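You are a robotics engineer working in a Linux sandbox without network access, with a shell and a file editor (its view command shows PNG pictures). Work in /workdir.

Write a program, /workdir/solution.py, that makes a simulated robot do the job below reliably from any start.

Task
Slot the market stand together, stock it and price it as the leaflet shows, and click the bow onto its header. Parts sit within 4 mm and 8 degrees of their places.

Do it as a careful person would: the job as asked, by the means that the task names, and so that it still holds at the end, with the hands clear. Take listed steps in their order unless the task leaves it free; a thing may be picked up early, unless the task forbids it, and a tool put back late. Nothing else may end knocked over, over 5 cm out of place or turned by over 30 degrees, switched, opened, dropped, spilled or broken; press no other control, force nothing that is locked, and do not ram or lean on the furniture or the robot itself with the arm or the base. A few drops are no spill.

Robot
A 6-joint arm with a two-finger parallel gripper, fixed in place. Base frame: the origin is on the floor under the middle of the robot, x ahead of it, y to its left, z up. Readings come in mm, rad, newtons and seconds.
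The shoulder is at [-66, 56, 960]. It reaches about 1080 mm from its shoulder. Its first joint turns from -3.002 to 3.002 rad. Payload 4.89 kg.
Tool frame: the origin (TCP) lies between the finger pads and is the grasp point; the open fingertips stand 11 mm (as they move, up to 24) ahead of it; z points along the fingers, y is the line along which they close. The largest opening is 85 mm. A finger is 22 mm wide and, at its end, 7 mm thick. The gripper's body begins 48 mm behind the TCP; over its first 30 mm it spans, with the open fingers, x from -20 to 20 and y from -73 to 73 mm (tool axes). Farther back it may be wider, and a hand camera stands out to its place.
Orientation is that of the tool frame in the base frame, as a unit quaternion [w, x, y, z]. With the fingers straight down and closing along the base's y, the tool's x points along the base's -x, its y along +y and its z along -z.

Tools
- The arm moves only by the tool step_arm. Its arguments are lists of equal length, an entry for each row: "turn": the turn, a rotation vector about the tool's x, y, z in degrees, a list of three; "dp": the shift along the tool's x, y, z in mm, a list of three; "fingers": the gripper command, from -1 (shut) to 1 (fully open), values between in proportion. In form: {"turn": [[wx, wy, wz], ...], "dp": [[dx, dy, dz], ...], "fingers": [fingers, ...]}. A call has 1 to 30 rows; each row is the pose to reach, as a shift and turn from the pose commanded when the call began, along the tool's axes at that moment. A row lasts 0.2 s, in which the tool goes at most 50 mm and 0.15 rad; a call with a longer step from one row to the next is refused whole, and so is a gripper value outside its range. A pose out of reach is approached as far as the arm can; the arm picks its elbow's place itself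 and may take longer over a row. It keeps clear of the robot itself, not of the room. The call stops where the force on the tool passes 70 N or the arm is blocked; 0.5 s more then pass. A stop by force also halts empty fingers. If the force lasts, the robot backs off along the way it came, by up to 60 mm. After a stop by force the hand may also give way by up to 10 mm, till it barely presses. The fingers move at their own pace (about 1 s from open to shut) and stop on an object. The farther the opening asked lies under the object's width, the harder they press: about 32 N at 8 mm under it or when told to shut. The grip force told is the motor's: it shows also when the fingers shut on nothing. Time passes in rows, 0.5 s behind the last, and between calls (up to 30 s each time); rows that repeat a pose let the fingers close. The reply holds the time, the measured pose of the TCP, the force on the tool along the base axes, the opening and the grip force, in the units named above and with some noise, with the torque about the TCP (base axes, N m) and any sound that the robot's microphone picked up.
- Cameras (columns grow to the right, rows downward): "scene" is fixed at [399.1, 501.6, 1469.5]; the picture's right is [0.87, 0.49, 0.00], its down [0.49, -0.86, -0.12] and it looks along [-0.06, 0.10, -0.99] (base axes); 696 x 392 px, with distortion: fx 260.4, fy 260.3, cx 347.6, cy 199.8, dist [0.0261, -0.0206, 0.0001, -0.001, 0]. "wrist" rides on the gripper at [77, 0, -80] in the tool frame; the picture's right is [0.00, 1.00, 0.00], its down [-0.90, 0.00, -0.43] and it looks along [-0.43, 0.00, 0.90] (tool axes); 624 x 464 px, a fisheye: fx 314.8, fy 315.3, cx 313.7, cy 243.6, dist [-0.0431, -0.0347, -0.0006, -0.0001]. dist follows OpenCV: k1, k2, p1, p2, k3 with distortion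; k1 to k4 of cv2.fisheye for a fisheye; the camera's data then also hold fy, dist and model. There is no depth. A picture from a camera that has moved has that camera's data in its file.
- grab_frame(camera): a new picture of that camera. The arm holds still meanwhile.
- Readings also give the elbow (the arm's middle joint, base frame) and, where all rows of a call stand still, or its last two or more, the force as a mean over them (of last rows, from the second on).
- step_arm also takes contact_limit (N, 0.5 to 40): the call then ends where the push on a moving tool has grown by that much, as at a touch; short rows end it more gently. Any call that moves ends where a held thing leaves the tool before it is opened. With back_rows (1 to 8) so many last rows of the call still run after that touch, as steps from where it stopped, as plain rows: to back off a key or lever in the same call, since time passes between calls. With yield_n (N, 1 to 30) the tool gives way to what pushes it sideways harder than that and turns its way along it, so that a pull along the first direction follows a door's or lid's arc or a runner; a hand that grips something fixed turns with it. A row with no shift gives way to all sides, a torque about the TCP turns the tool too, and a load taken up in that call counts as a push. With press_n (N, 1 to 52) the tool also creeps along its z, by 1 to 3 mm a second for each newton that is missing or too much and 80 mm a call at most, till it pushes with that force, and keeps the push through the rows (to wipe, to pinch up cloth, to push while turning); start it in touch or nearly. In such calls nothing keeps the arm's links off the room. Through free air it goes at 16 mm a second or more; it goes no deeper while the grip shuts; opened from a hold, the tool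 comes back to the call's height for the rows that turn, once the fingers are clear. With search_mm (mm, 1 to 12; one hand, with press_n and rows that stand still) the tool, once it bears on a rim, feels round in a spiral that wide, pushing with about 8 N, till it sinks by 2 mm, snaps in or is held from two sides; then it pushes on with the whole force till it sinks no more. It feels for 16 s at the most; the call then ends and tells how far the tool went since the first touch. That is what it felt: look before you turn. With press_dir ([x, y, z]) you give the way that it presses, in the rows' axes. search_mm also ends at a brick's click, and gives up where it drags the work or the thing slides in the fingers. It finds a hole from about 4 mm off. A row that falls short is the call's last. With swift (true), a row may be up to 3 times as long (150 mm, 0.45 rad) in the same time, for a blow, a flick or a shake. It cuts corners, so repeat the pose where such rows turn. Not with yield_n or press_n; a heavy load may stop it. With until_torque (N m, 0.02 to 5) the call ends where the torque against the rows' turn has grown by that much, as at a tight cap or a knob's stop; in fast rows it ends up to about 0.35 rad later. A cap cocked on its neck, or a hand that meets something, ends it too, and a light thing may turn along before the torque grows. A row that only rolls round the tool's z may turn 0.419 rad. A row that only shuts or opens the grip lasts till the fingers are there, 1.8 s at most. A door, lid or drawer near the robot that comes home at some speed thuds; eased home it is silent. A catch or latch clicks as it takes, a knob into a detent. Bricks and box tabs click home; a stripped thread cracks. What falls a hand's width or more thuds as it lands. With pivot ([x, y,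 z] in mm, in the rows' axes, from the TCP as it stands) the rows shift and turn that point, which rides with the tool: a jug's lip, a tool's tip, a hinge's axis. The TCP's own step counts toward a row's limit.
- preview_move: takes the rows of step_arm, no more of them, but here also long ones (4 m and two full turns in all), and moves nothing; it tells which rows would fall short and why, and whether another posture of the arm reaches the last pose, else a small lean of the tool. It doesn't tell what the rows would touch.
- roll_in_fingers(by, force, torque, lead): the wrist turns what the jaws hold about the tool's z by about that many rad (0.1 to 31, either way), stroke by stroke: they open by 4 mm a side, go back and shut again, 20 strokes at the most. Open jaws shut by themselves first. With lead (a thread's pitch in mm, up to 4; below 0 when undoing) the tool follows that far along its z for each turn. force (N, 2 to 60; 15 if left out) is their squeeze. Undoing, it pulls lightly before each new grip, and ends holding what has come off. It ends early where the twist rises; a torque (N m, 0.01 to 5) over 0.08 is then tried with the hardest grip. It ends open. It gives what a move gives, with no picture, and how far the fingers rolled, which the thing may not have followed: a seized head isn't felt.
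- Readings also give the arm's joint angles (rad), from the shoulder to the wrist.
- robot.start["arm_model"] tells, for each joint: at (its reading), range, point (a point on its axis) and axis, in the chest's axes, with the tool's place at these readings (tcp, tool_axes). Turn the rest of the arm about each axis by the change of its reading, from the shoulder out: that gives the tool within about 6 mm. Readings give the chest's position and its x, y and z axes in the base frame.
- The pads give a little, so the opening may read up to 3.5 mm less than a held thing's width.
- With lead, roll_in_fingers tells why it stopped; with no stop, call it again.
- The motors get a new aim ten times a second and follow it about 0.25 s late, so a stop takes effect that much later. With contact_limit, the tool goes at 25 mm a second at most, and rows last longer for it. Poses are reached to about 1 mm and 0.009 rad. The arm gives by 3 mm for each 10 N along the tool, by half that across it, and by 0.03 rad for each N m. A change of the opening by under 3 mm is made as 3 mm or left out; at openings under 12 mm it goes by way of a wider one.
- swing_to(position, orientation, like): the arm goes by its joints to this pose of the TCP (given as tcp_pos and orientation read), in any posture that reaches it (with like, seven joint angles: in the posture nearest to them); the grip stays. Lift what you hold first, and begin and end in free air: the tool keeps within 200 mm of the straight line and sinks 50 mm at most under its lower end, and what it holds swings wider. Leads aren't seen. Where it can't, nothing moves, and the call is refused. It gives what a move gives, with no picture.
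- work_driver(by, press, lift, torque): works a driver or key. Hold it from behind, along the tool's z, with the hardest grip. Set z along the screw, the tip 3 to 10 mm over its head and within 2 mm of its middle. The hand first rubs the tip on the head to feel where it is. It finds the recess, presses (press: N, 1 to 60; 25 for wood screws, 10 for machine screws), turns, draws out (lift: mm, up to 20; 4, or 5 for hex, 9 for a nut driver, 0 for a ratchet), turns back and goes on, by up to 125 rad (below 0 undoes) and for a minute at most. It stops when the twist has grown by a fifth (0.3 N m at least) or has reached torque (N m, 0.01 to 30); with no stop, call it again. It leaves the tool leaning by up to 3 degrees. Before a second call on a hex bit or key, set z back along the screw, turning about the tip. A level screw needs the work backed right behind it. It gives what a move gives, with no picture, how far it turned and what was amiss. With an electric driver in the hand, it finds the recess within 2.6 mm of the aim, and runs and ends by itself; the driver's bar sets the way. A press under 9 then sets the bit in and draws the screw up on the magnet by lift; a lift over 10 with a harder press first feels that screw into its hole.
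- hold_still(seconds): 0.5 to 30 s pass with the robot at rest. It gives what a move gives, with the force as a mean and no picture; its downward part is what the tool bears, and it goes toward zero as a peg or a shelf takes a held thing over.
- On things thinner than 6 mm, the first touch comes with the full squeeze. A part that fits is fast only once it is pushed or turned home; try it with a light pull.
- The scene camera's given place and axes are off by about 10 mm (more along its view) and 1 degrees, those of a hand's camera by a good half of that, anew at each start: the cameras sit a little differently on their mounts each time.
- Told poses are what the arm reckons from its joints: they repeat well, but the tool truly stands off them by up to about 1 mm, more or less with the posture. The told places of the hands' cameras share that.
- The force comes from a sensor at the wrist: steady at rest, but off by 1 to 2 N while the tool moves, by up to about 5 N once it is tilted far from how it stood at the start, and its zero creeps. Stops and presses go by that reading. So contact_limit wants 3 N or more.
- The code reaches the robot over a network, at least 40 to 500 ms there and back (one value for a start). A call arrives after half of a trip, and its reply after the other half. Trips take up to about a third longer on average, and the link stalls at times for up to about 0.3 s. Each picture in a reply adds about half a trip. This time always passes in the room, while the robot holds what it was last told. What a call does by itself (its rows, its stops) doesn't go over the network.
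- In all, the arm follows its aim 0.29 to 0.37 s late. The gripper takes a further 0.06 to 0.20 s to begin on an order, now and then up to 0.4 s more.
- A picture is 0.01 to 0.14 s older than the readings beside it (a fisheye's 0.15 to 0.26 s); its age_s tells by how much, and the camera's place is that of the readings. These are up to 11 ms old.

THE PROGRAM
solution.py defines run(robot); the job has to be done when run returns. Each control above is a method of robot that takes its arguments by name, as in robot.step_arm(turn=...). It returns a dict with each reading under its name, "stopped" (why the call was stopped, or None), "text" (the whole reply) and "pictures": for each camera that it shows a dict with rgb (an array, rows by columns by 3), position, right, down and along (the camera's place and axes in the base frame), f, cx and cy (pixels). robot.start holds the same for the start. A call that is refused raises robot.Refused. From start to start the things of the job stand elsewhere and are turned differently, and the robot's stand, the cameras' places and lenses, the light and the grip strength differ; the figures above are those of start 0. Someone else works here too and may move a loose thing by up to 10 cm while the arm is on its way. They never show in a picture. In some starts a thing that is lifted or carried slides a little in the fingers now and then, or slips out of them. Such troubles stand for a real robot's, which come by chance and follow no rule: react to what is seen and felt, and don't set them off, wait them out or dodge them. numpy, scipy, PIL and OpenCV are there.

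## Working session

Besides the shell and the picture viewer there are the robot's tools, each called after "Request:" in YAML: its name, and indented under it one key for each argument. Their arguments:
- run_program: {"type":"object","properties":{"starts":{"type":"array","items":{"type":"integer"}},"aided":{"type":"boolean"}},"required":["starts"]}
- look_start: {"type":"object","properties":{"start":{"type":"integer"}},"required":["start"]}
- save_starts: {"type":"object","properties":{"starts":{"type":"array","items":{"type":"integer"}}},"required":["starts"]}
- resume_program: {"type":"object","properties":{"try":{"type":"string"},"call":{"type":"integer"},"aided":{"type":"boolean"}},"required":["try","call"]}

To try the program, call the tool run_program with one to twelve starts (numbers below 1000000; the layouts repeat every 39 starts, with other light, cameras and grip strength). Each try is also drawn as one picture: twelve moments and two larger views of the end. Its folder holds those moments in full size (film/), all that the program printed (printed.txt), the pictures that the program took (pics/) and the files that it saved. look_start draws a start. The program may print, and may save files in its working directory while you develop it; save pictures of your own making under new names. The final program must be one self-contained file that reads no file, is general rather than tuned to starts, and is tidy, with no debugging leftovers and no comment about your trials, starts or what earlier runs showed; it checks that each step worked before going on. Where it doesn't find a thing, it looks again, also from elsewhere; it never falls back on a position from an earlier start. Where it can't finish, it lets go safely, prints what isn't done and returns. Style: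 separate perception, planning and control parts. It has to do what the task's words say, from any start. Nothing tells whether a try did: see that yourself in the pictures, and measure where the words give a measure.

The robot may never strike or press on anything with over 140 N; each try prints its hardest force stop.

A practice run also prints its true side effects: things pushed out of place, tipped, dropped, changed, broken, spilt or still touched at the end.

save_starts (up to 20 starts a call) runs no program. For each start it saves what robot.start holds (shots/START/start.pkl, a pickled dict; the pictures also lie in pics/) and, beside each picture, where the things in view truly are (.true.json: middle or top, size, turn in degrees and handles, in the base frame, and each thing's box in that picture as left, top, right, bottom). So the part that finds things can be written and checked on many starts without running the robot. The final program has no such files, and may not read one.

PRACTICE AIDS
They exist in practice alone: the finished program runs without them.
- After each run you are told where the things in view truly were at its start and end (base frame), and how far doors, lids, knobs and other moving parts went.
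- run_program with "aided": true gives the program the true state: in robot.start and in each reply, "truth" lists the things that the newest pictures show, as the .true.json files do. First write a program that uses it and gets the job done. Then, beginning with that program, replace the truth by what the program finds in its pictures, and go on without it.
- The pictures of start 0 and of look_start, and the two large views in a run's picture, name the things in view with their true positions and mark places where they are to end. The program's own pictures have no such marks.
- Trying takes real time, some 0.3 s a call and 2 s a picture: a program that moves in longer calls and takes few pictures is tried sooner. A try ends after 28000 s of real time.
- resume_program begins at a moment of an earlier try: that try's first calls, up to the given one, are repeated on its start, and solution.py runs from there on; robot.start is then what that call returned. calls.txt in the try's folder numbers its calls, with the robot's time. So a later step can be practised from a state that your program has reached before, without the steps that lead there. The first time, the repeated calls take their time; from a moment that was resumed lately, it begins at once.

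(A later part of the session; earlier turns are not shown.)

View /workdir/view/m.png

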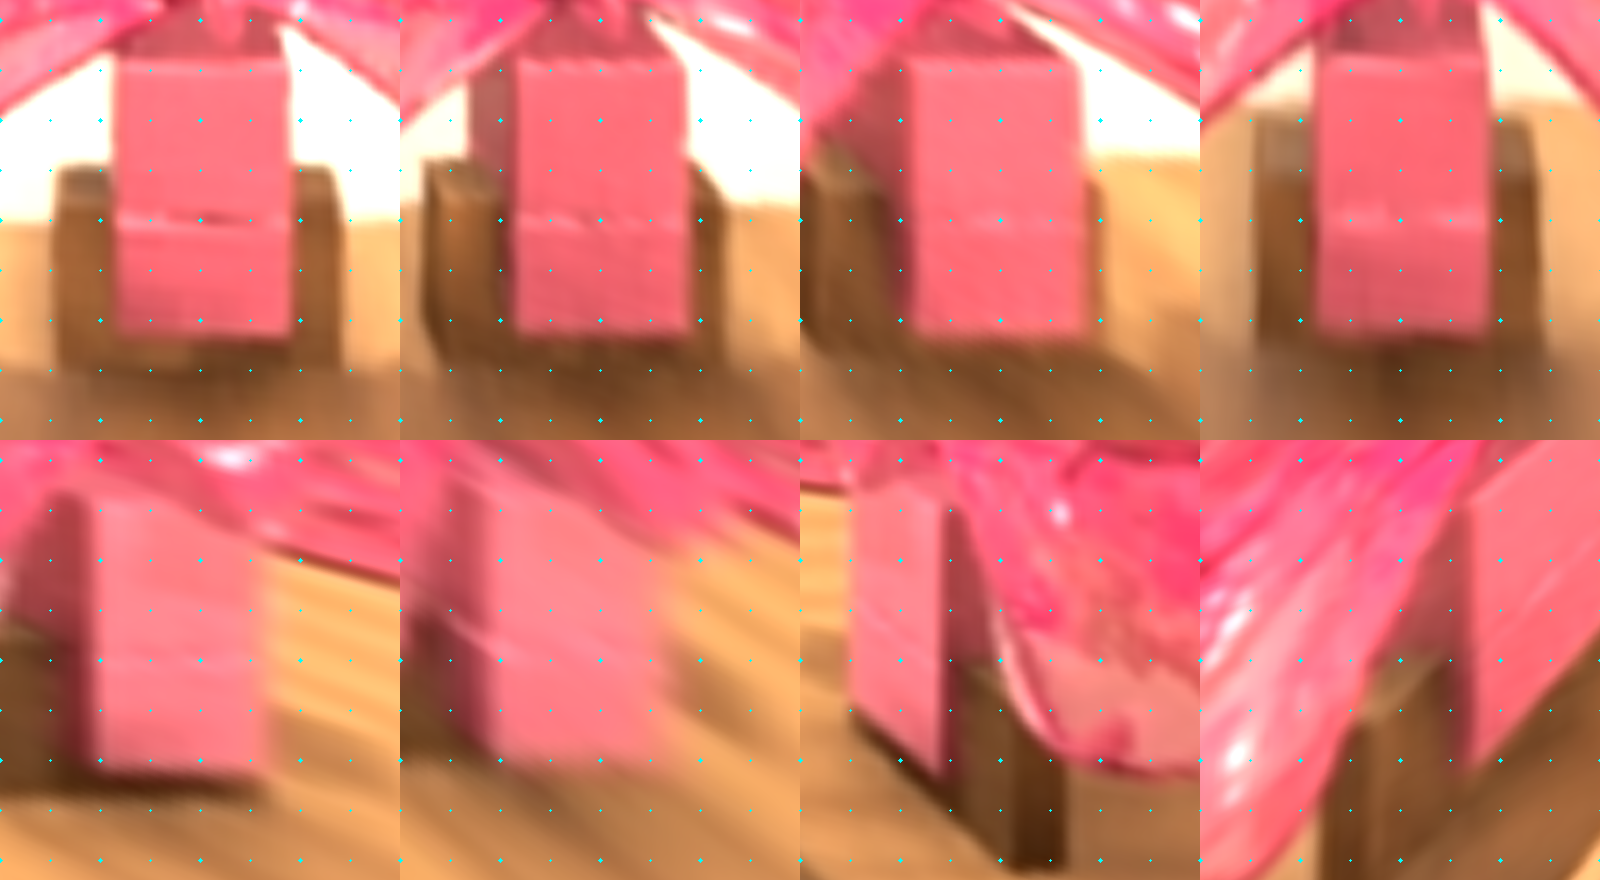

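```bash
cd /workdir && ls src dev runs && wc -l src/*.py dev/*.py && cat src/p1.py src/p2.py
```

```text
dev:
bowsdf.npy
cal0.py
carve.py
dims.py
e1.py
e2.py
e3.py
e4.py
e5.py
lay.py
lib0.py
lib1.py
m16.npy
mont.py
mount16.npy
reach.py
rec.py
t1.py
track.py
tray16.npy
tv.py
vw.py

runs:
002_start1
004_start16
005_start16
006_start16
007_start16
008_start16
009_start16
010_start16
011_start16
012_start16
013_start16
014_start16
015_start16
016_start16
017_start16
018_start16
019_start16
020_start16
021_start16
022_start133
022_start172
022_start211
022_start250
022_start55
022_start94
023_start10
023_start19
023_start22
023_start26
023_start27
023_start28
023_start29
023_start3
023_start31
023_start34
023_start38
023_start9
024_start16

src:
p1.py
p2.py
p3.py
p4.py
p5.py
   79 src/p1.py
  153 src/p2.py
  232 src/p3.py
   52 src/p4.py
   59 src/p5.py
   38 dev/cal0.py
   32 dev/carve.py
   53 dev/dims.py
   20 dev/e1.py
   68 dev/e2.py
   20 dev/e3.py
   16 dev/e4.py
   12 dev/e5.py
   18 dev/lay.py
   57 dev/lib0.py
   43 dev/lib1.py
    7 dev/mont.py
   18 dev/reach.py
   25 dev/rec.py
   11 dev/t1.py
   18 dev/track.py
   22 dev/tv.py
   30 dev/vw.py
 1083 total
"""Builds, stocks and prices the market stand as its leaflet shows, and clicks the bow on.

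Lengths are in mm and angles in degrees. A pose is a 4 x 4 matrix in the robot's base frame.
A part's own frame has its origin in the middle of its underside; once the part is in the
stand, x points to the stand's right, y to its back and z up.
"""
import itertools
import math

import cv2
import numpy as np
from scipy.spatial.transform import Rotation

# ======================================================================================
# Geometry
# ======================================================================================

X, Y, Z = np.eye(3)
inv = np.linalg.inv


def unit(v):
    v = np.asarray(v, float)
    return v / np.maximum(np.linalg.norm(v, axis=-1, keepdims=True), 1e-9)


def pose_of(axes, origin):
    pose = np.eye(4)
    pose[:3, :3], pose[:3, 3] = axes, origin
    return pose


def shift(*offset):
    return pose_of(np.eye(3), np.ravel(offset))


def turn(axis, degrees):
    return pose_of(Rotation.from_rotvec(np.multiply(axis, math.radians(degrees))).as_matrix(), 0)


def twist(step):
    """The small motion with this shift (mm) and rotation vector (degrees)."""
    return pose_of(Rotation.from_rotvec(np.radians(step[3:])).as_matrix(), step[:3])


def apply(pose, points):
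    return np.asarray(points, float) @ pose[:3, :3].T + pose[:3, 3]


def rotation_between(a, b):
    """The rotation vector (degrees) that turns pose a into pose b, along a's axes."""
    return np.degrees(Rotation.from_matrix(a[:3, :3].T @ b[:3, :3]).as_rotvec())


def distance(a, b):
    return float(np.linalg.norm(a[:3, 3] - b[:3, 3]))


def angle(a, b):
    return float(np.linalg.norm(rotation_between(a, b)))


def blend(a, b, share):
    axes = (a @ turn(rotation_between(a, b), share))[:3, :3]
    return pose_of(axes, a[:3, 3] + share * (b[:3, 3] - a[:3, 3]))


def yaw_of(pose):
    return math.degrees(math.atan2(pose[1, 0], pose[0, 0]))


def lean_of(pose):
    return math.degrees(math.acos(np.clip(pose[2, 2], -1, 1)))


def at_height(pose, z):
    return shift(Z * (z - pose[2, 3])) @ pose


# ======================================================================================
# The kit: shapes of its parts, and their places as the leaflet shows them
# ======================================================================================

TABLE = 760.0


def box(x0, x1, y0, y1, z0, z1):
    return [x0, y0, z0, x1, y1, z1, 0]


def drum(radius, z0, z1):
    return [-radius, -radius, z0, radius, radius, z1, 1]


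def loop(corners, dark=0):
    """Edge samples (point, tangent, direction to the darker side) round a polygon."""
    corners = np.asarray(corners, float)
    return np.vstack([line(a, b, dark * np.cross(Z, unit(b - a)))
                      for a, b in zip(corners, np.roll(corners, -1, 0))])


def line(a, b, dark=(0, 0, 0)):
    a, b = np.asarray(a, float), np.asarray(b, float)
    length = np.linalg.norm(b - a)
    count = max(3, int(1.4 * math.sqrt(length)))
    points = a + np.outer(np.linspace(0, 1, count + 2)[1:-1], b - a)
    return np.hstack([points, np.tile(np.r_[unit(b - a), dark], (count, 1))])


def rectangle(x, y, z, width, depth, dark=0):
    return loop([(x + i * width / 2, y + j * depth / 2, z)
                 for i, j in ((-1, -1), (1, -1), (1, 1), (-1, 1))], dark)


def circle(x, y, z, radius, dark=0, count=32):
    around = np.arange(count) * 2 * math.pi / count
    out = np.column_stack([np.cos(around), np.sin(around), 0 * around])
    return np.hstack([out * radius + (x, y, z), np.cross(Z, out), -dark * out])


def plate(outline, thickness, normal):
    """The edges of an upright plate whose outline is given as (along, up) pairs."""
    along, half = (Y if normal[0] else X), normal * thickness / 2
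    corners = np.array([a * along + z * Z for a, z in outline])
    return np.vstack([loop(corners - half), loop(corners + half)]
                     + [line(c - half, c + half) for c in corners])


def slab(width, depth, height):
    return plate([(-width / 2, 0), (width / 2, 0), (width / 2, height), (-width / 2, height)], depth, Y)


class Shape:
    """Solids (boxes and drums), sharp edges, and round walls and domes that show as contours."""

    def __init__(self, solids, edges, walls=(), dome=None):
        self.solids, self.edges = np.array(solids, float), np.vstack(edges)
        self.walls, self.dome = walls, dome
        self.low, self.high = self.solids[:, :3].min(0), self.solids[:, 3:6].max(0)
        self.middle = (self.low + self.high) / 2
        self.skin = np.vstack([surface_points(solid, 6) for solid in self.solids])

    def outline(self, eye):
        """The edge samples, with the contours as they are seen from this point."""
        edges, out = [self.edges], math.hypot(eye[0], eye[1])
        for (radius, z0, z1), sign in itertools.product(self.walls, (-1, 1)):
            if out > radius + 3:
                bearing = math.atan2(eye[1], eye[0]) + sign * math.acos(radius / out)
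                foot = radius * np.array([math.cos(bearing), math.sin(bearing), 0])
                edges.append(line(foot + z0 * Z, foot + z1 * Z))
        if self.dome:
            radius, z = self.dome
            sight = eye - z * Z
            near = radius / max(np.linalg.norm(sight), radius + 1)
            across = unit(np.cross(sight, Z) + 1e-6 * X)
            axes = np.array([across, np.cross(unit(sight), across), unit(sight)])
            ring = circle(0, 0, radius * near, radius * math.sqrt(1 - near ** 2), count=48)
            ring = (ring.reshape(-1, 3) @ axes).reshape(-1, 9)
            edges.append(ring[ring[:, 2] > 0] + np.r_[0, 0, z, np.zeros(6)])
        return np.vstack(edges)


def surface_points(solid, spacing):
    low, high = np.asarray(solid[:3], float), np.asarray(solid[3:6], float)
    ticks = [np.linspace(a, b, int((b - a) / spacing) + 2) for a, b in zip(low, high)]
    grid = np.stack(np.meshgrid(*ticks), -1).reshape(-1, 3)
    points = grid[((grid == low) | (grid == high)).any(1)]
    if solid[6]:
        points[:, :2] = unit(points[:, :2]) * np.abs(points[:, :2]).max(1, keepdims=True)
    return points


SIDE_X = 112.0                      # the sides stand this far left and right of the middle
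SHELF_Y = (-64.4, -2.7, 59.0)       # front, middle and back shelf
STEP_Z = (41.0, 76.0, 111.0)        # the steps that they rest on, above a side's underside
RISER_Y = (-101.4, -34.0, 28.2, 93.4)
STRIP_Y, HEADER_Y = -105.0, 103.0
SIDE_Z = 7.0                        # a side's underside above the base's
WELL_X, WELL_Z = (-78.75, -26.25, 26.25), 4.0
CARD_X, CARD_Y = 78.2, -8.0


def side_shape():
    outline = [(-80, 0), (-80, 11), (-114.3, 11), (-114.3, 33), (-108.6, 33), (-108.6, 22), (-101.4, 22)]
    solids = [box(-3, 3, -80, 80, 0, 11), box(-3, 3, -114.3, 112.6, 11, 22), box(-3, 3, -114.3, -108.6, 22, 33),
              box(-3, 3, 93.4, 112.6, 22, 206.5), box(-3, 3, 93.4, 99.4, 206.5, 231),
              box(-3, 3, 106.6, 112.6, 206.5, 231)]
    for y, z, front, back in zip(SHELF_Y, STEP_Z, RISER_Y, RISER_Y[1:]):
        outline += [(front, z), (y - 12, z), (y - 12, z + 12), (y + 12, z + 12), (y + 12, z), (back, z)]
        solids += [box(-3, 3, front, back, 22, z), box(-3, 3, y - 12, y + 12, z, z + 12)]
    outline += [(93.4, 231), (99.4, 231), (99.4, 206.5), (106.6, 206.5), (106.6, 231), (112.6, 231),
                (112.6, 11), (80, 11), (80, 0)]
    return Shape(solids, [plate(outline, 6, X)])


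def board_shape(height, notch):
    """The name strip or the header: a board with a notch underneath for each side."""
    outline = [(-128, height), (-128, 0)]
    for x in (-SIDE_X, SIDE_X):
        outline += [(x - 3.6, 0), (x - 3.6, notch), (x + 3.6, notch), (x + 3.6, 0)]
    return Shape([box(-128, 128, -3, 3, 0, height)], [plate(outline + [(128, 0), (128, height)], 6, Y)])


BASE = Shape([box(-135, 135, -116, 116, 0, 18)],
             [slab(270, 232, 18)] + [rectangle(x, 0, 18, 9, 164, dark=1) for x in (-SIDE_X, SIDE_X)])
SIDE = side_shape()
STRIP = board_shape(26, 8)
HEADER = board_shape(62, 12)
SHELF = Shape([box(-128, 128, -28, 28, 0, 14)],
              [slab(256, 56, 14), rectangle(CARD_X, CARD_Y, 14, 47, 5, dark=1)]
              + [rectangle(x, 0, 14, 9, 27, dark=1) for x in (-SIDE_X, SIDE_X)]
              + [circle(x, 0, 14, 21.75, dark=1) for x in WELL_X])
CARD = Shape([box(-22, 22, -1, 1, 0, 48)], [slab(44, 2, 48)])
FIZZER = Shape([drum(20, 0, 24), drum(18.3, 24, 32), drum(12, 32, 40), drum(4, 40, 43.5)],
               [circle(0, 0, 0, 20)], walls=[(20, 0, 24)], dome=(20, 24))
CANDLE = Shape([drum(20, 0, 50)], [circle(0, 0, 0, 20), circle(0, 0, 49.5, 19.8)], walls=[(20, 0, 49)])
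LOTION = Shape([drum(20, 0, 46), drum(15, 46, 50), drum(12, 50, 72)],
               [circle(0, 0, 0, 20), circle(0, 0, 46, 20), circle(0, 0, 71.5, 11.8), circle(0, 0, 52.5, 12.2)],
               walls=[(20, 0, 46), (12, 53, 71)])
BOW = Shape([box(-9, 9, -6, 6, 0, 28), box(-38, 38, -15, 15, 16, 60), box(-22, 22, -17, 17, 28, 69)],
            [slab(18, 12, 28)])

RACK_X, RACK_Y = (-127.9, -91.8), -31.6
HOLDER_X, HOLDER_Y = (-45.0, 12.0, 69.0), -134.2
STRIP_STORE, HEADER_STORE, STUB = (0, 109, 8), (0, 138, 8), (123.7, -112.0, 8)
TRAY = Shape([box(-144.7, 144.7, -149, 149, 0, 8), box(120.7, 126.7, -127, -97, 8, 26)]
             + [box(x - 9, x + 9, RACK_Y - 90, RACK_Y + 90, 8, 20) for x in RACK_X]
             + [box(x - 26.5, x + 26.5, HOLDER_Y - 6, HOLDER_Y + 6, 8, 21.5) for x in HOLDER_X]
             + [box(x - 10, x + 10, y - 8, y + 8, 8, 20) for x in (-70, 70) for y in (109, 138)],
             [slab(289.4, 298, 8), slab(6, 30, 18) + np.r_[STUB, np.zeros(6)]]
             + [rectangle(x, RACK_Y, 20, *size) for x in RACK_X for size in ((18, 180), (8.5, 164, 1))]
             + [rectangle(x, HOLDER_Y, 21.5, *size) for x in HOLDER_X for size in ((53, 12), (47, 5, 1))])
```

```bash
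cd /workdir && cat src/p3.py src/p4.py src/p5.py dev/rec.py
```

```text
# ======================================================================================
# Perception
# ======================================================================================


COLOURS = {"yellow": (49, 13, 0.5), "orange": (28, 9, 0.54), "pink": (-23, 19, 0.25), "purple": (-90, 22, 0.3),
           "blue": (-146, 16, 0.3), "green": (118, 27, 0.27), "teal": (177, 16, 0.27)}    # hue, its spread, saturation


def likeness(rgb, colour):
    """How well white-balanced pixels match a colour, from 0 to 1."""
    hue, spread, least = COLOURS[colour]
    red, green, blue = np.moveaxis(rgb, -1, 0)
    off = (np.degrees(np.arctan2(0.866 * (green - blue), red - (green + blue) / 2)) - hue + 180) % 360 - 180
    saturation = np.ptp(rgb, axis=-1) / (rgb.max(-1) + 6)
    return np.exp(-0.5 * (off / spread) ** 4) * np.clip((saturation - least) / 0.12 + 0.5, 0, 1)


class Thing:
    """Something with a shape, and where it was last seen (pose is None while that is unknown)."""

    def __init__(self, name, shape, colour=None, pose=None):
        self.name, self.shape, self.colour, self.pose = name, shape, colour, pose

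    @property
    def middle(self):
        return apply(self.pose, self.shape.middle)


def tip_depth(opening):
    """How far the fingertips stand ahead of the TCP."""
    return math.sqrt(57.1 ** 2 - (opening / 2 - 5.2) ** 2) - 32.7


def finger_boxes(opening):
    """The two fingers and their links in the tool frame."""
    tip, half = tip_depth(opening), opening / 2
    one = [box(-11, 11, half, half + 7.5, tip - 6, tip), box(-11, 11, half, half + 14, tip - 40, tip - 6),
           box(-14, 14, half, half + 26, tip - 45, tip - 38), box(-20, 20, half, half + 34, tip - 58, tip - 45),
           box(-20, 20, 0.6 * half, 0.4 * half + 46, tip - 72, tip - 56), box(-20, 20, 0, 0.4 * half + 58, -100, tip - 72)]
    return np.array(one + [[b[0], -b[4], b[2], b[3], -b[1], b[5], 0] for b in one])


def blocked(eye, points, solids):
    """Which of the sight lines from eye to points pass through one of the solids."""
    way = (points - eye)[:, None]
    way = np.where(np.abs(way) < 1e-6, 1e-6, way)
    low, high = (solids[:, :3] + 0.3 - eye) / way, (solids[:, 3:6] - 0.3 - eye) / way
    enter, leave = np.minimum(low, high), np.maximum(low, high)
    first, last = enter.max(2), leave.min(2)
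    if solids[:, 6].any():
        flat = (way[..., :2] ** 2).sum(2)
        nearest = -(way[..., :2] @ eye[:2]) / flat
        spread = nearest ** 2 - (eye[:2] @ eye[:2] - (solids[:, 3] - 0.4) ** 2) / flat
        spread = np.where(solids[:, 6] > 0, np.sign(spread) * np.sqrt(np.abs(spread)), np.inf)
        first, last = np.maximum(first, nearest - spread), np.minimum(last, nearest + spread)
    return ((first < last) & (first < 1) & (last > 0)).any(1)


class Camera:
    """What has been learnt about the wrist camera: its mounting error and its colour cast."""

    def __init__(self):
        self.mount, self.white = np.eye(4), np.ones(3, np.float32)


class Picture:
    def __init__(self, data, camera, hand, opening):
        self.camera, self.hand = camera, hand
        self.fingers = finger_boxes(opening) + np.array([-1.5, -1.5, -1.5, 1.5, 1.5, 1.5, 0])
        u, _, v = np.linalg.svd(np.column_stack([data["right"], data["down"], data["along"]]))
        self.told = pose_of(u @ v, data["position"])
        self.focal, self.centre = np.array([data["f"], data["fy"]]), np.array([data["cx"], data["cy"]])
        self.lens = np.r_[data["dist"][3::-1], 1]
        self.image = cv2.GaussianBlur(data["rgb"].astype(np.float32), (0, 0), 0.6)

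    @property
    def pose(self):
        return self.told @ self.camera.mount

    def pixels(self, local):
        """Where points given in the camera's frame show in the picture."""
        out = np.maximum(np.hypot(local[..., 0], local[..., 1]), 1e-9)
        off_axis = np.minimum(np.arctan2(out, local[..., 2]), 1.3)
        scale = off_axis * np.polyval(self.lens, off_axis ** 2) / out
        return local[..., :2] * scale[..., None] * self.focal + self.centre

    def project(self, points):
        return self.pixels(apply(inv(self.pose), points))

    def rays(self, pixels):
        flat = (np.asarray(pixels, float) - self.centre) / self.focal
        off_axis = bent = np.linalg.norm(flat, axis=-1, keepdims=True)
        for _ in range(12):
            off_axis = np.minimum(bent / np.polyval(self.lens, off_axis ** 2), 1.3)
        return np.concatenate([unit(flat) * np.sin(off_axis), np.cos(off_axis)], -1) @ self.pose[:3, :3].T

    def framed(self, pixels):
        return (((pixels > 4) & (pixels < np.array(self.image.shape[1::-1]) - 5)).all(-1)
                & (np.linalg.norm(pixels - self.centre, axis=-1) < 0.93 * self.focal[0]))

    def colours(self, pixels):
        pixels = np.asarray(pixels, np.float32)
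        return cv2.remap(self.image, pixels[..., 0], pixels[..., 1], cv2.INTER_CUBIC, borderMode=cv2.BORDER_REPLICATE)

    def shows(self, points, things):
        """Which points are in the picture and hidden by neither the hand nor one of the things."""
        seen, eye = self.framed(self.project(points)), self.pose[:3, 3]
        screens = [(t.pose, t.shape.solids) for t in things if t.pose is not None]
        for pose, solids in screens + [(self.hand, self.fingers)]:
            into = inv(pose)
            seen[seen] = ~blocked(apply(into, eye), apply(into, points[seen]), solids)
        return seen


class Edges:
    """The colour edges that a picture has near a thing's outline, and how they tie to its pose."""

    PEAKS = 4

    def __init__(self, picture, thing, things, reach):
        to_camera = inv(picture.pose) @ thing.pose
        samples = thing.shape.outline(inv(to_camera)[:3, 3])
        samples = samples[picture.shows(apply(thing.pose, samples[:, :3]), things)]
        local = apply(to_camera, samples[:, :3])
        pixels = picture.pixels(local)
        slope = np.stack([(picture.pixels(local + 0.01 * axis) - pixels) / 0.01 for axis in (X, Y, Z)], -1)
        tangent = np.einsum("nij,nj->ni", slope, samples[:, 3:6] @ to_camera[:3, :3].T)
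        tangent = unit(tangent)
        normal = tangent[:, ::-1] * (1, -1)
        by_camera = np.einsum("ni,nij->nj", normal, slope)
        by_thing = by_camera @ to_camera[:3, :3]
        self.by_pose = np.hstack([by_thing, np.radians(np.cross(samples[:, :3] - thing.shape.middle, by_thing))])
        self.by_mount = -np.hstack([by_camera, np.radians(np.cross(local, by_camera))])
        self.samples, self.pixels, self.normal = samples, pixels, normal
        self.offsets = self.weights = np.zeros((len(samples), self.PEAKS))
        if len(samples):
            darker = np.sign((by_thing * samples[:, 6:]).sum(1))
            self.measure(picture, pixels, tangent, normal, darker, thing.colour, reach)

    def measure(self, picture, pixels, tangent, normal, darker, colour, reach):
        steps = np.arange(-2 * int(reach) - 6, 2 * int(reach) + 7) / 2
        scan = pixels[:, None] + steps[:, None] * normal[:, None]
        profile = sum(picture.colours(scan + side * tangent[:, None]) for side in (-1, 0, 1)) / 3
        light = (np.abs(profile) / 255) ** 2.2
        strength = np.linalg.norm(light[:, 2:] - light[:, :-2], axis=2)
        before, at, after = strength[:, 1:-3], strength[:, 2:-2], strength[:, 3:-1]
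        change = (profile[:, 4:-2] - profile[:, 2:-4]) / (profile[:, 3:-3].mean(2, keepdims=True) + 30)
        contrast = (change ** 2).sum(2)
        weight = contrast / (contrast + 0.045 ** 2) * (at > before) * (at >= after)
        weight *= change.sum(2) * darker[:, None] <= 0
        if colour is not None:
            own = likeness(profile / picture.camera.white, colour)
            weight *= 0.3 + 0.7 * np.maximum(own[:, :-6], own[:, 6:])
        place = steps[3:-3] + 0.25 * (after - before) / np.maximum(2 * at - before - after, 1e-9)
        best = np.argsort(-weight / (1 + (steps[3:-3] / reach) ** 2), 1)[:, :self.PEAKS]
        self.offsets = np.clip(np.take_along_axis(place, best, 1), -2 * reach, 2 * reach)
        self.weights = np.take_along_axis(weight, best, 1)


def agree(slopes, offsets, weights, pull, guesses, widths):
    """Robust least squares from several guesses at once: the best step and each sample's support.

    The unknowns are scaled so that their prior has unit spread; pull is where that prior lies.
    """
    steps, slopes = np.asarray(guesses, np.float32), slopes.astype(np.float32)
    offsets, weights = offsets.astype(np.float32), weights.astype(np.float32)
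    squares = (slopes[:, :, None] * slopes[:, None]).reshape(len(slopes), -1)
    size = slopes.shape[1]
    for width in widths:
        misses = offsets - (steps @ slopes.T)[..., None]
        support = weights * np.exp(-0.5 * (misses / width) ** 2)
        pick = support.argmax(2)[..., None]
        miss, support = (np.take_along_axis(a, pick, 2)[..., 0] for a in (misses, support))
        score = support.sum(1) - 0.5 * ((steps - pull) ** 2).sum(1)
        trust = support / max(width, 0.9) ** 2
        stiffness = (trust @ squares).reshape(-1, size, size) + np.eye(size)
        force = (trust * miss) @ slopes + pull - steps
        steps = steps + np.linalg.solve(stiffness, force[..., None])[..., 0].astype(np.float32)
    return steps[score.argmax()].astype(float), support[score.argmax()]


def moved(thing, step):
    return thing.pose @ shift(thing.shape.middle) @ twist(step) @ shift(-thing.shape.middle)


def fit(thing, pictures, things, spread):
    """Moves a thing's pose onto the edges in the pictures; returns the share of its outline found.

    spread holds the expected error of the pose: three shifts and three turns in the thing's axes.
    """
    spread, pull, support = np.array(spread, float), np.zeros(6), np.zeros(1)
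    random = np.random.default_rng(0)
    nearest = min(np.linalg.norm(thing.middle - picture.pose[:3, 3]) for picture in pictures)
    stray = max(spread[:3].max(), math.radians(spread[3:].max()) * (thing.shape.high - thing.shape.middle).max())
    reach = np.clip(2.5 * stray * pictures[0].focal[0] / nearest, 4, 24)
    for count, scale, far, widths in ((60, 1.2, reach, (3, 2, 1.5, 1, 1)), (20, 0.6, reach, (2, 1.5, 1, 1)),
                                      (0, 0, 3, (1, 0.7, 0.7, 0.7))):
        edges = [Edges(picture, thing, things, far) for picture in pictures]
        slopes, offsets, weights = (np.vstack([getattr(e, key) for e in edges])
                                    for key in ("by_pose", "offsets", "weights"))
        if len(slopes) < 12:
            return 0.0
        guesses = np.vstack([np.zeros(6), scale * random.standard_normal((count, 6)) * (spread > 0)])
        step, support = agree(slopes * spread, offsets, weights, pull, guesses, widths)
        thing.pose, pull = moved(thing, step * spread), pull - step
    return float(support.mean())


def calibrate(camera, pictures, marks, things):
    """Finds the camera's mounting error together with the poses of flat things seen in all pictures."""
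    spread = np.r_[[6, 6, 9, 0.7, 0.7, 0.7], np.tile([3, 3, 0, 0, 0, 1], len(marks))]
    random = np.random.default_rng(0)
    for count, reach, widths in ((60, 20, (8, 5, 4, 3, 2, 1.5)), (20, 10, (4, 3, 2, 1.5)), (0, 4, (1.5, 1, 0.7)),
                                 (0, 3, (0.7, 0.7, 0.7))):
        slopes, offsets, weights = [], [], []
        for picture, (k, mark) in itertools.product(pictures, enumerate(marks, 1)):
            edges = Edges(picture, mark, things, reach)
            rows = np.zeros((len(edges.offsets), len(spread)))
            rows[:, :6], rows[:, 6 * k:6 * k + 6] = edges.by_mount, edges.by_pose
            slopes.append(rows * spread)
            offsets.append(edges.offsets)
            weights.append(edges.weights)
        guesses = np.vstack([0 * spread, reach / 20 * random.standard_normal((count, len(spread)))])
        step, support = agree(np.vstack(slopes), np.vstack(offsets), np.vstack(weights), 0, guesses, widths)
        step = (step * spread).reshape(-1, 6)
        camera.mount = camera.mount @ twist(step[0])
        for mark, own in zip(marks, step[1:]):
            mark.pose = moved(mark, own)
    return float(support.mean())


# ======================================================================================
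# Planning
# ======================================================================================

SHOULDER = np.array([60.0, 0.0, 960.0])     # where the arm's first two axes meet
UPPER_ARM, FOREARM, WRIST_OFFSET, WRIST_LINK, HAND = 425.0, 392.0, 134.0, 100.0, 242.1
CAMERA_IN_TOOL = pose_of(np.column_stack([Y, unit([-0.903, 0, -0.43]), unit([-0.43, 0, 0.903])]), (77, 0, -80))


def dot(a, b):
    return (a * b).sum(-1, keepdims=True)


def posture(poses):
    """For tool poses: the reach to spare (below zero if there is none), and points along the arm's links."""
    along, wrist = poses[..., :3, 2], poses[..., :3, 3] - HAND * poses[..., :3, 2] - SHOULDER
    bearing = np.arctan2(wrist[..., 1:2], wrist[..., :1]) - np.arcsin(
        np.minimum(WRIST_OFFSET / np.linalg.norm(wrist[..., :2], axis=-1, keepdims=True), 1))
    out = np.cos(bearing) * X + np.sin(bearing) * Y
    left = np.cross(Z, out)
    link = unit(np.cross(along, left))
    knuckle = wrist - WRIST_LINK * link
    end = knuckle - WRIST_OFFSET * left
    span = np.linalg.norm(end, axis=-1, keepdims=True)
    rise = np.arccos(np.clip((UPPER_ARM ** 2 + span ** 2 - FOREARM ** 2) / (2 * UPPER_ARM * span), -1, 1))
    elbow = UPPER_ARM * (unit(end) * np.cos(rise) + np.cross(unit(end), left) * np.sin(rise))
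    roll = np.arctan2(dot(np.cross(-link, poses[..., :3, 0]), along), dot(-link, poses[..., :3, 0]))
    spare = np.minimum(UPPER_ARM + FOREARM - span, 2 * (165 - np.degrees(np.abs(roll))))
    spare = np.minimum(spare, np.minimum(span - 300, 400 * (0.9 - np.abs(dot(along, left)))))
    joints = [wrist + 80 * along, wrist - 20 * along, wrist, knuckle, end - 10 * left, elbow]
    points = [a + share * (b - a) for a, b in zip(joints, joints[1:]) for share in (0, 0.17, 0.33, 0.5, 0.67, 0.83)]
    return spare[..., 0], np.stack(points, -2) + SHOULDER


def facing(spot):
    """An upright frame at this spot whose y points away from the robot."""
    return shift(spot) @ turn(Z, math.degrees(math.atan2(spot[1], spot[0])) - 90)


def view_of(spot, span, heading=0, slant=0):
    """A tool pose from which the wrist camera sees the spot from this far, clear of the fingers.

    The camera is rolled by heading, and slants from the robot's side by slant or as reach demands.
    """
    for slant in range(slant, 70, 4):
        camera = facing(spot) @ turn(X, slant) @ turn(Z, heading + 180) @ shift(0, 0, span) @ turn(X, 170)
        pose = camera @ inv(CAMERA_IN_TOOL)
        if posture(pose)[0] > 15:
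            break
    return pose


# ======================================================================================
# Control
# ======================================================================================


class Setback(Exception):
    """A step went wrong in a way that another try may mend."""


class Arm:
    """Moves the tool through poses and keeps the latest readings."""

    def __init__(self, robot):
        self.robot = robot
        self.read(robot.start)
        self.aim, self.arrivals, self.opening = self.pose, 1, self.width

    def read(self, reply):
        w, x, y, z = reply["orientation"]
        self.pose = pose_of(Rotation.from_quat([x, y, z, w]).as_matrix(), reply["tcp_pos"])
        self.width, self.text = reply["grip_width"], reply["text"]
        self.force = np.array(reply.get("mean force", reply["wrist_force"]), float)

    def rows(self, poses, **options):
        """One call of step_arm; returns why it was stopped, if it was."""
        reply = self.robot.step_arm(turn=[rotation_between(self.aim, pose).tolist() for pose in poses],
                                    dp=[(inv(self.aim) @ pose)[:3, 3].tolist() for pose in poses],
                                    fingers=[float(np.clip(self.opening / 42.5 - 1, -1, 1))] * len(poses), **options)
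        self.read(reply)
        if reply["stopped"] or "press_n" in options or distance(self.pose, poses[-1]) > 12:
            self.aim, self.arrivals = self.pose, 0
        else:
            self.aim = poses[-1]
        return reply["stopped"]

    def follow(self, poses, stride=45, **options):
        """Goes through the poses in straight lines; returns why it was stopped, if it was."""
        rows, last = [], self.aim
        for pose in poses:
            count = max(1, math.ceil(distance(last, pose) / stride), math.ceil(angle(last, pose) / 8))
            rows += [blend(last, pose, (k + 1) / count) for k in range(count)]
            last = pose
        for start in range(0, len(rows), 30):
            stopped = self.rows(rows[start:start + 30], **options)
            if stopped:
                return stopped
            if "out of reach" in self.text:
                return "out of reach"
        return None

    def settle(self):
        """Comes to rest in free air, where the readings tell which pose is really commanded."""
        self.rows([self.aim])
        self.arrivals += 1
        self.aim = blend(self.aim, self.pose, max(1 / self.arrivals, 0.15))

    def set_fingers(self, opening):
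        self.opening = opening
        self.rows([self.aim])


# ---- development recorder ----
import pickle as _pickle, re as _re
_LOG = open('log.txt', 'w')
def note(*a):
    print(*a, file=_LOG); _LOG.flush()
class _Recorder:
    def __init__(s, robot):
        s.r = robot; s.start = robot.start; s.Refused = robot.Refused; s.last = robot.start; s.n = 0; s.k = 0
    def step_arm(s, **kw):
        s.last = r = s.r.step_arm(**kw); s.k += 1
        for l in r['text'].split('\n'):
            if not _re.match('time|tcp_pos|orient|wrist_force|moment|grip_w|finger_f|joint|elbow|chest|mean f', l) and 'changed by as much' not in l:
                note('!! call', s.k, r['time'], r['tcp_pos'], l[:200])
        return r
    def grab_frame(s, camera):
        r = s.r.grab_frame(camera=camera); s.k += 1
        w, x, y, z = s.last['orientation']
        d = dict(r); d['pose'] = (np.array(s.last['tcp_pos']), Rotation.from_quat([x, y, z, w]).as_matrix(), s.last['grip_width'])
        _pickle.dump(d, open('p%03d.pkl' % s.n, 'wb')); note('   pic', s.n, 'call', s.k); s.n += 1
        return r
_run = run
def run(robot):
    _run(_Recorder(robot))
```

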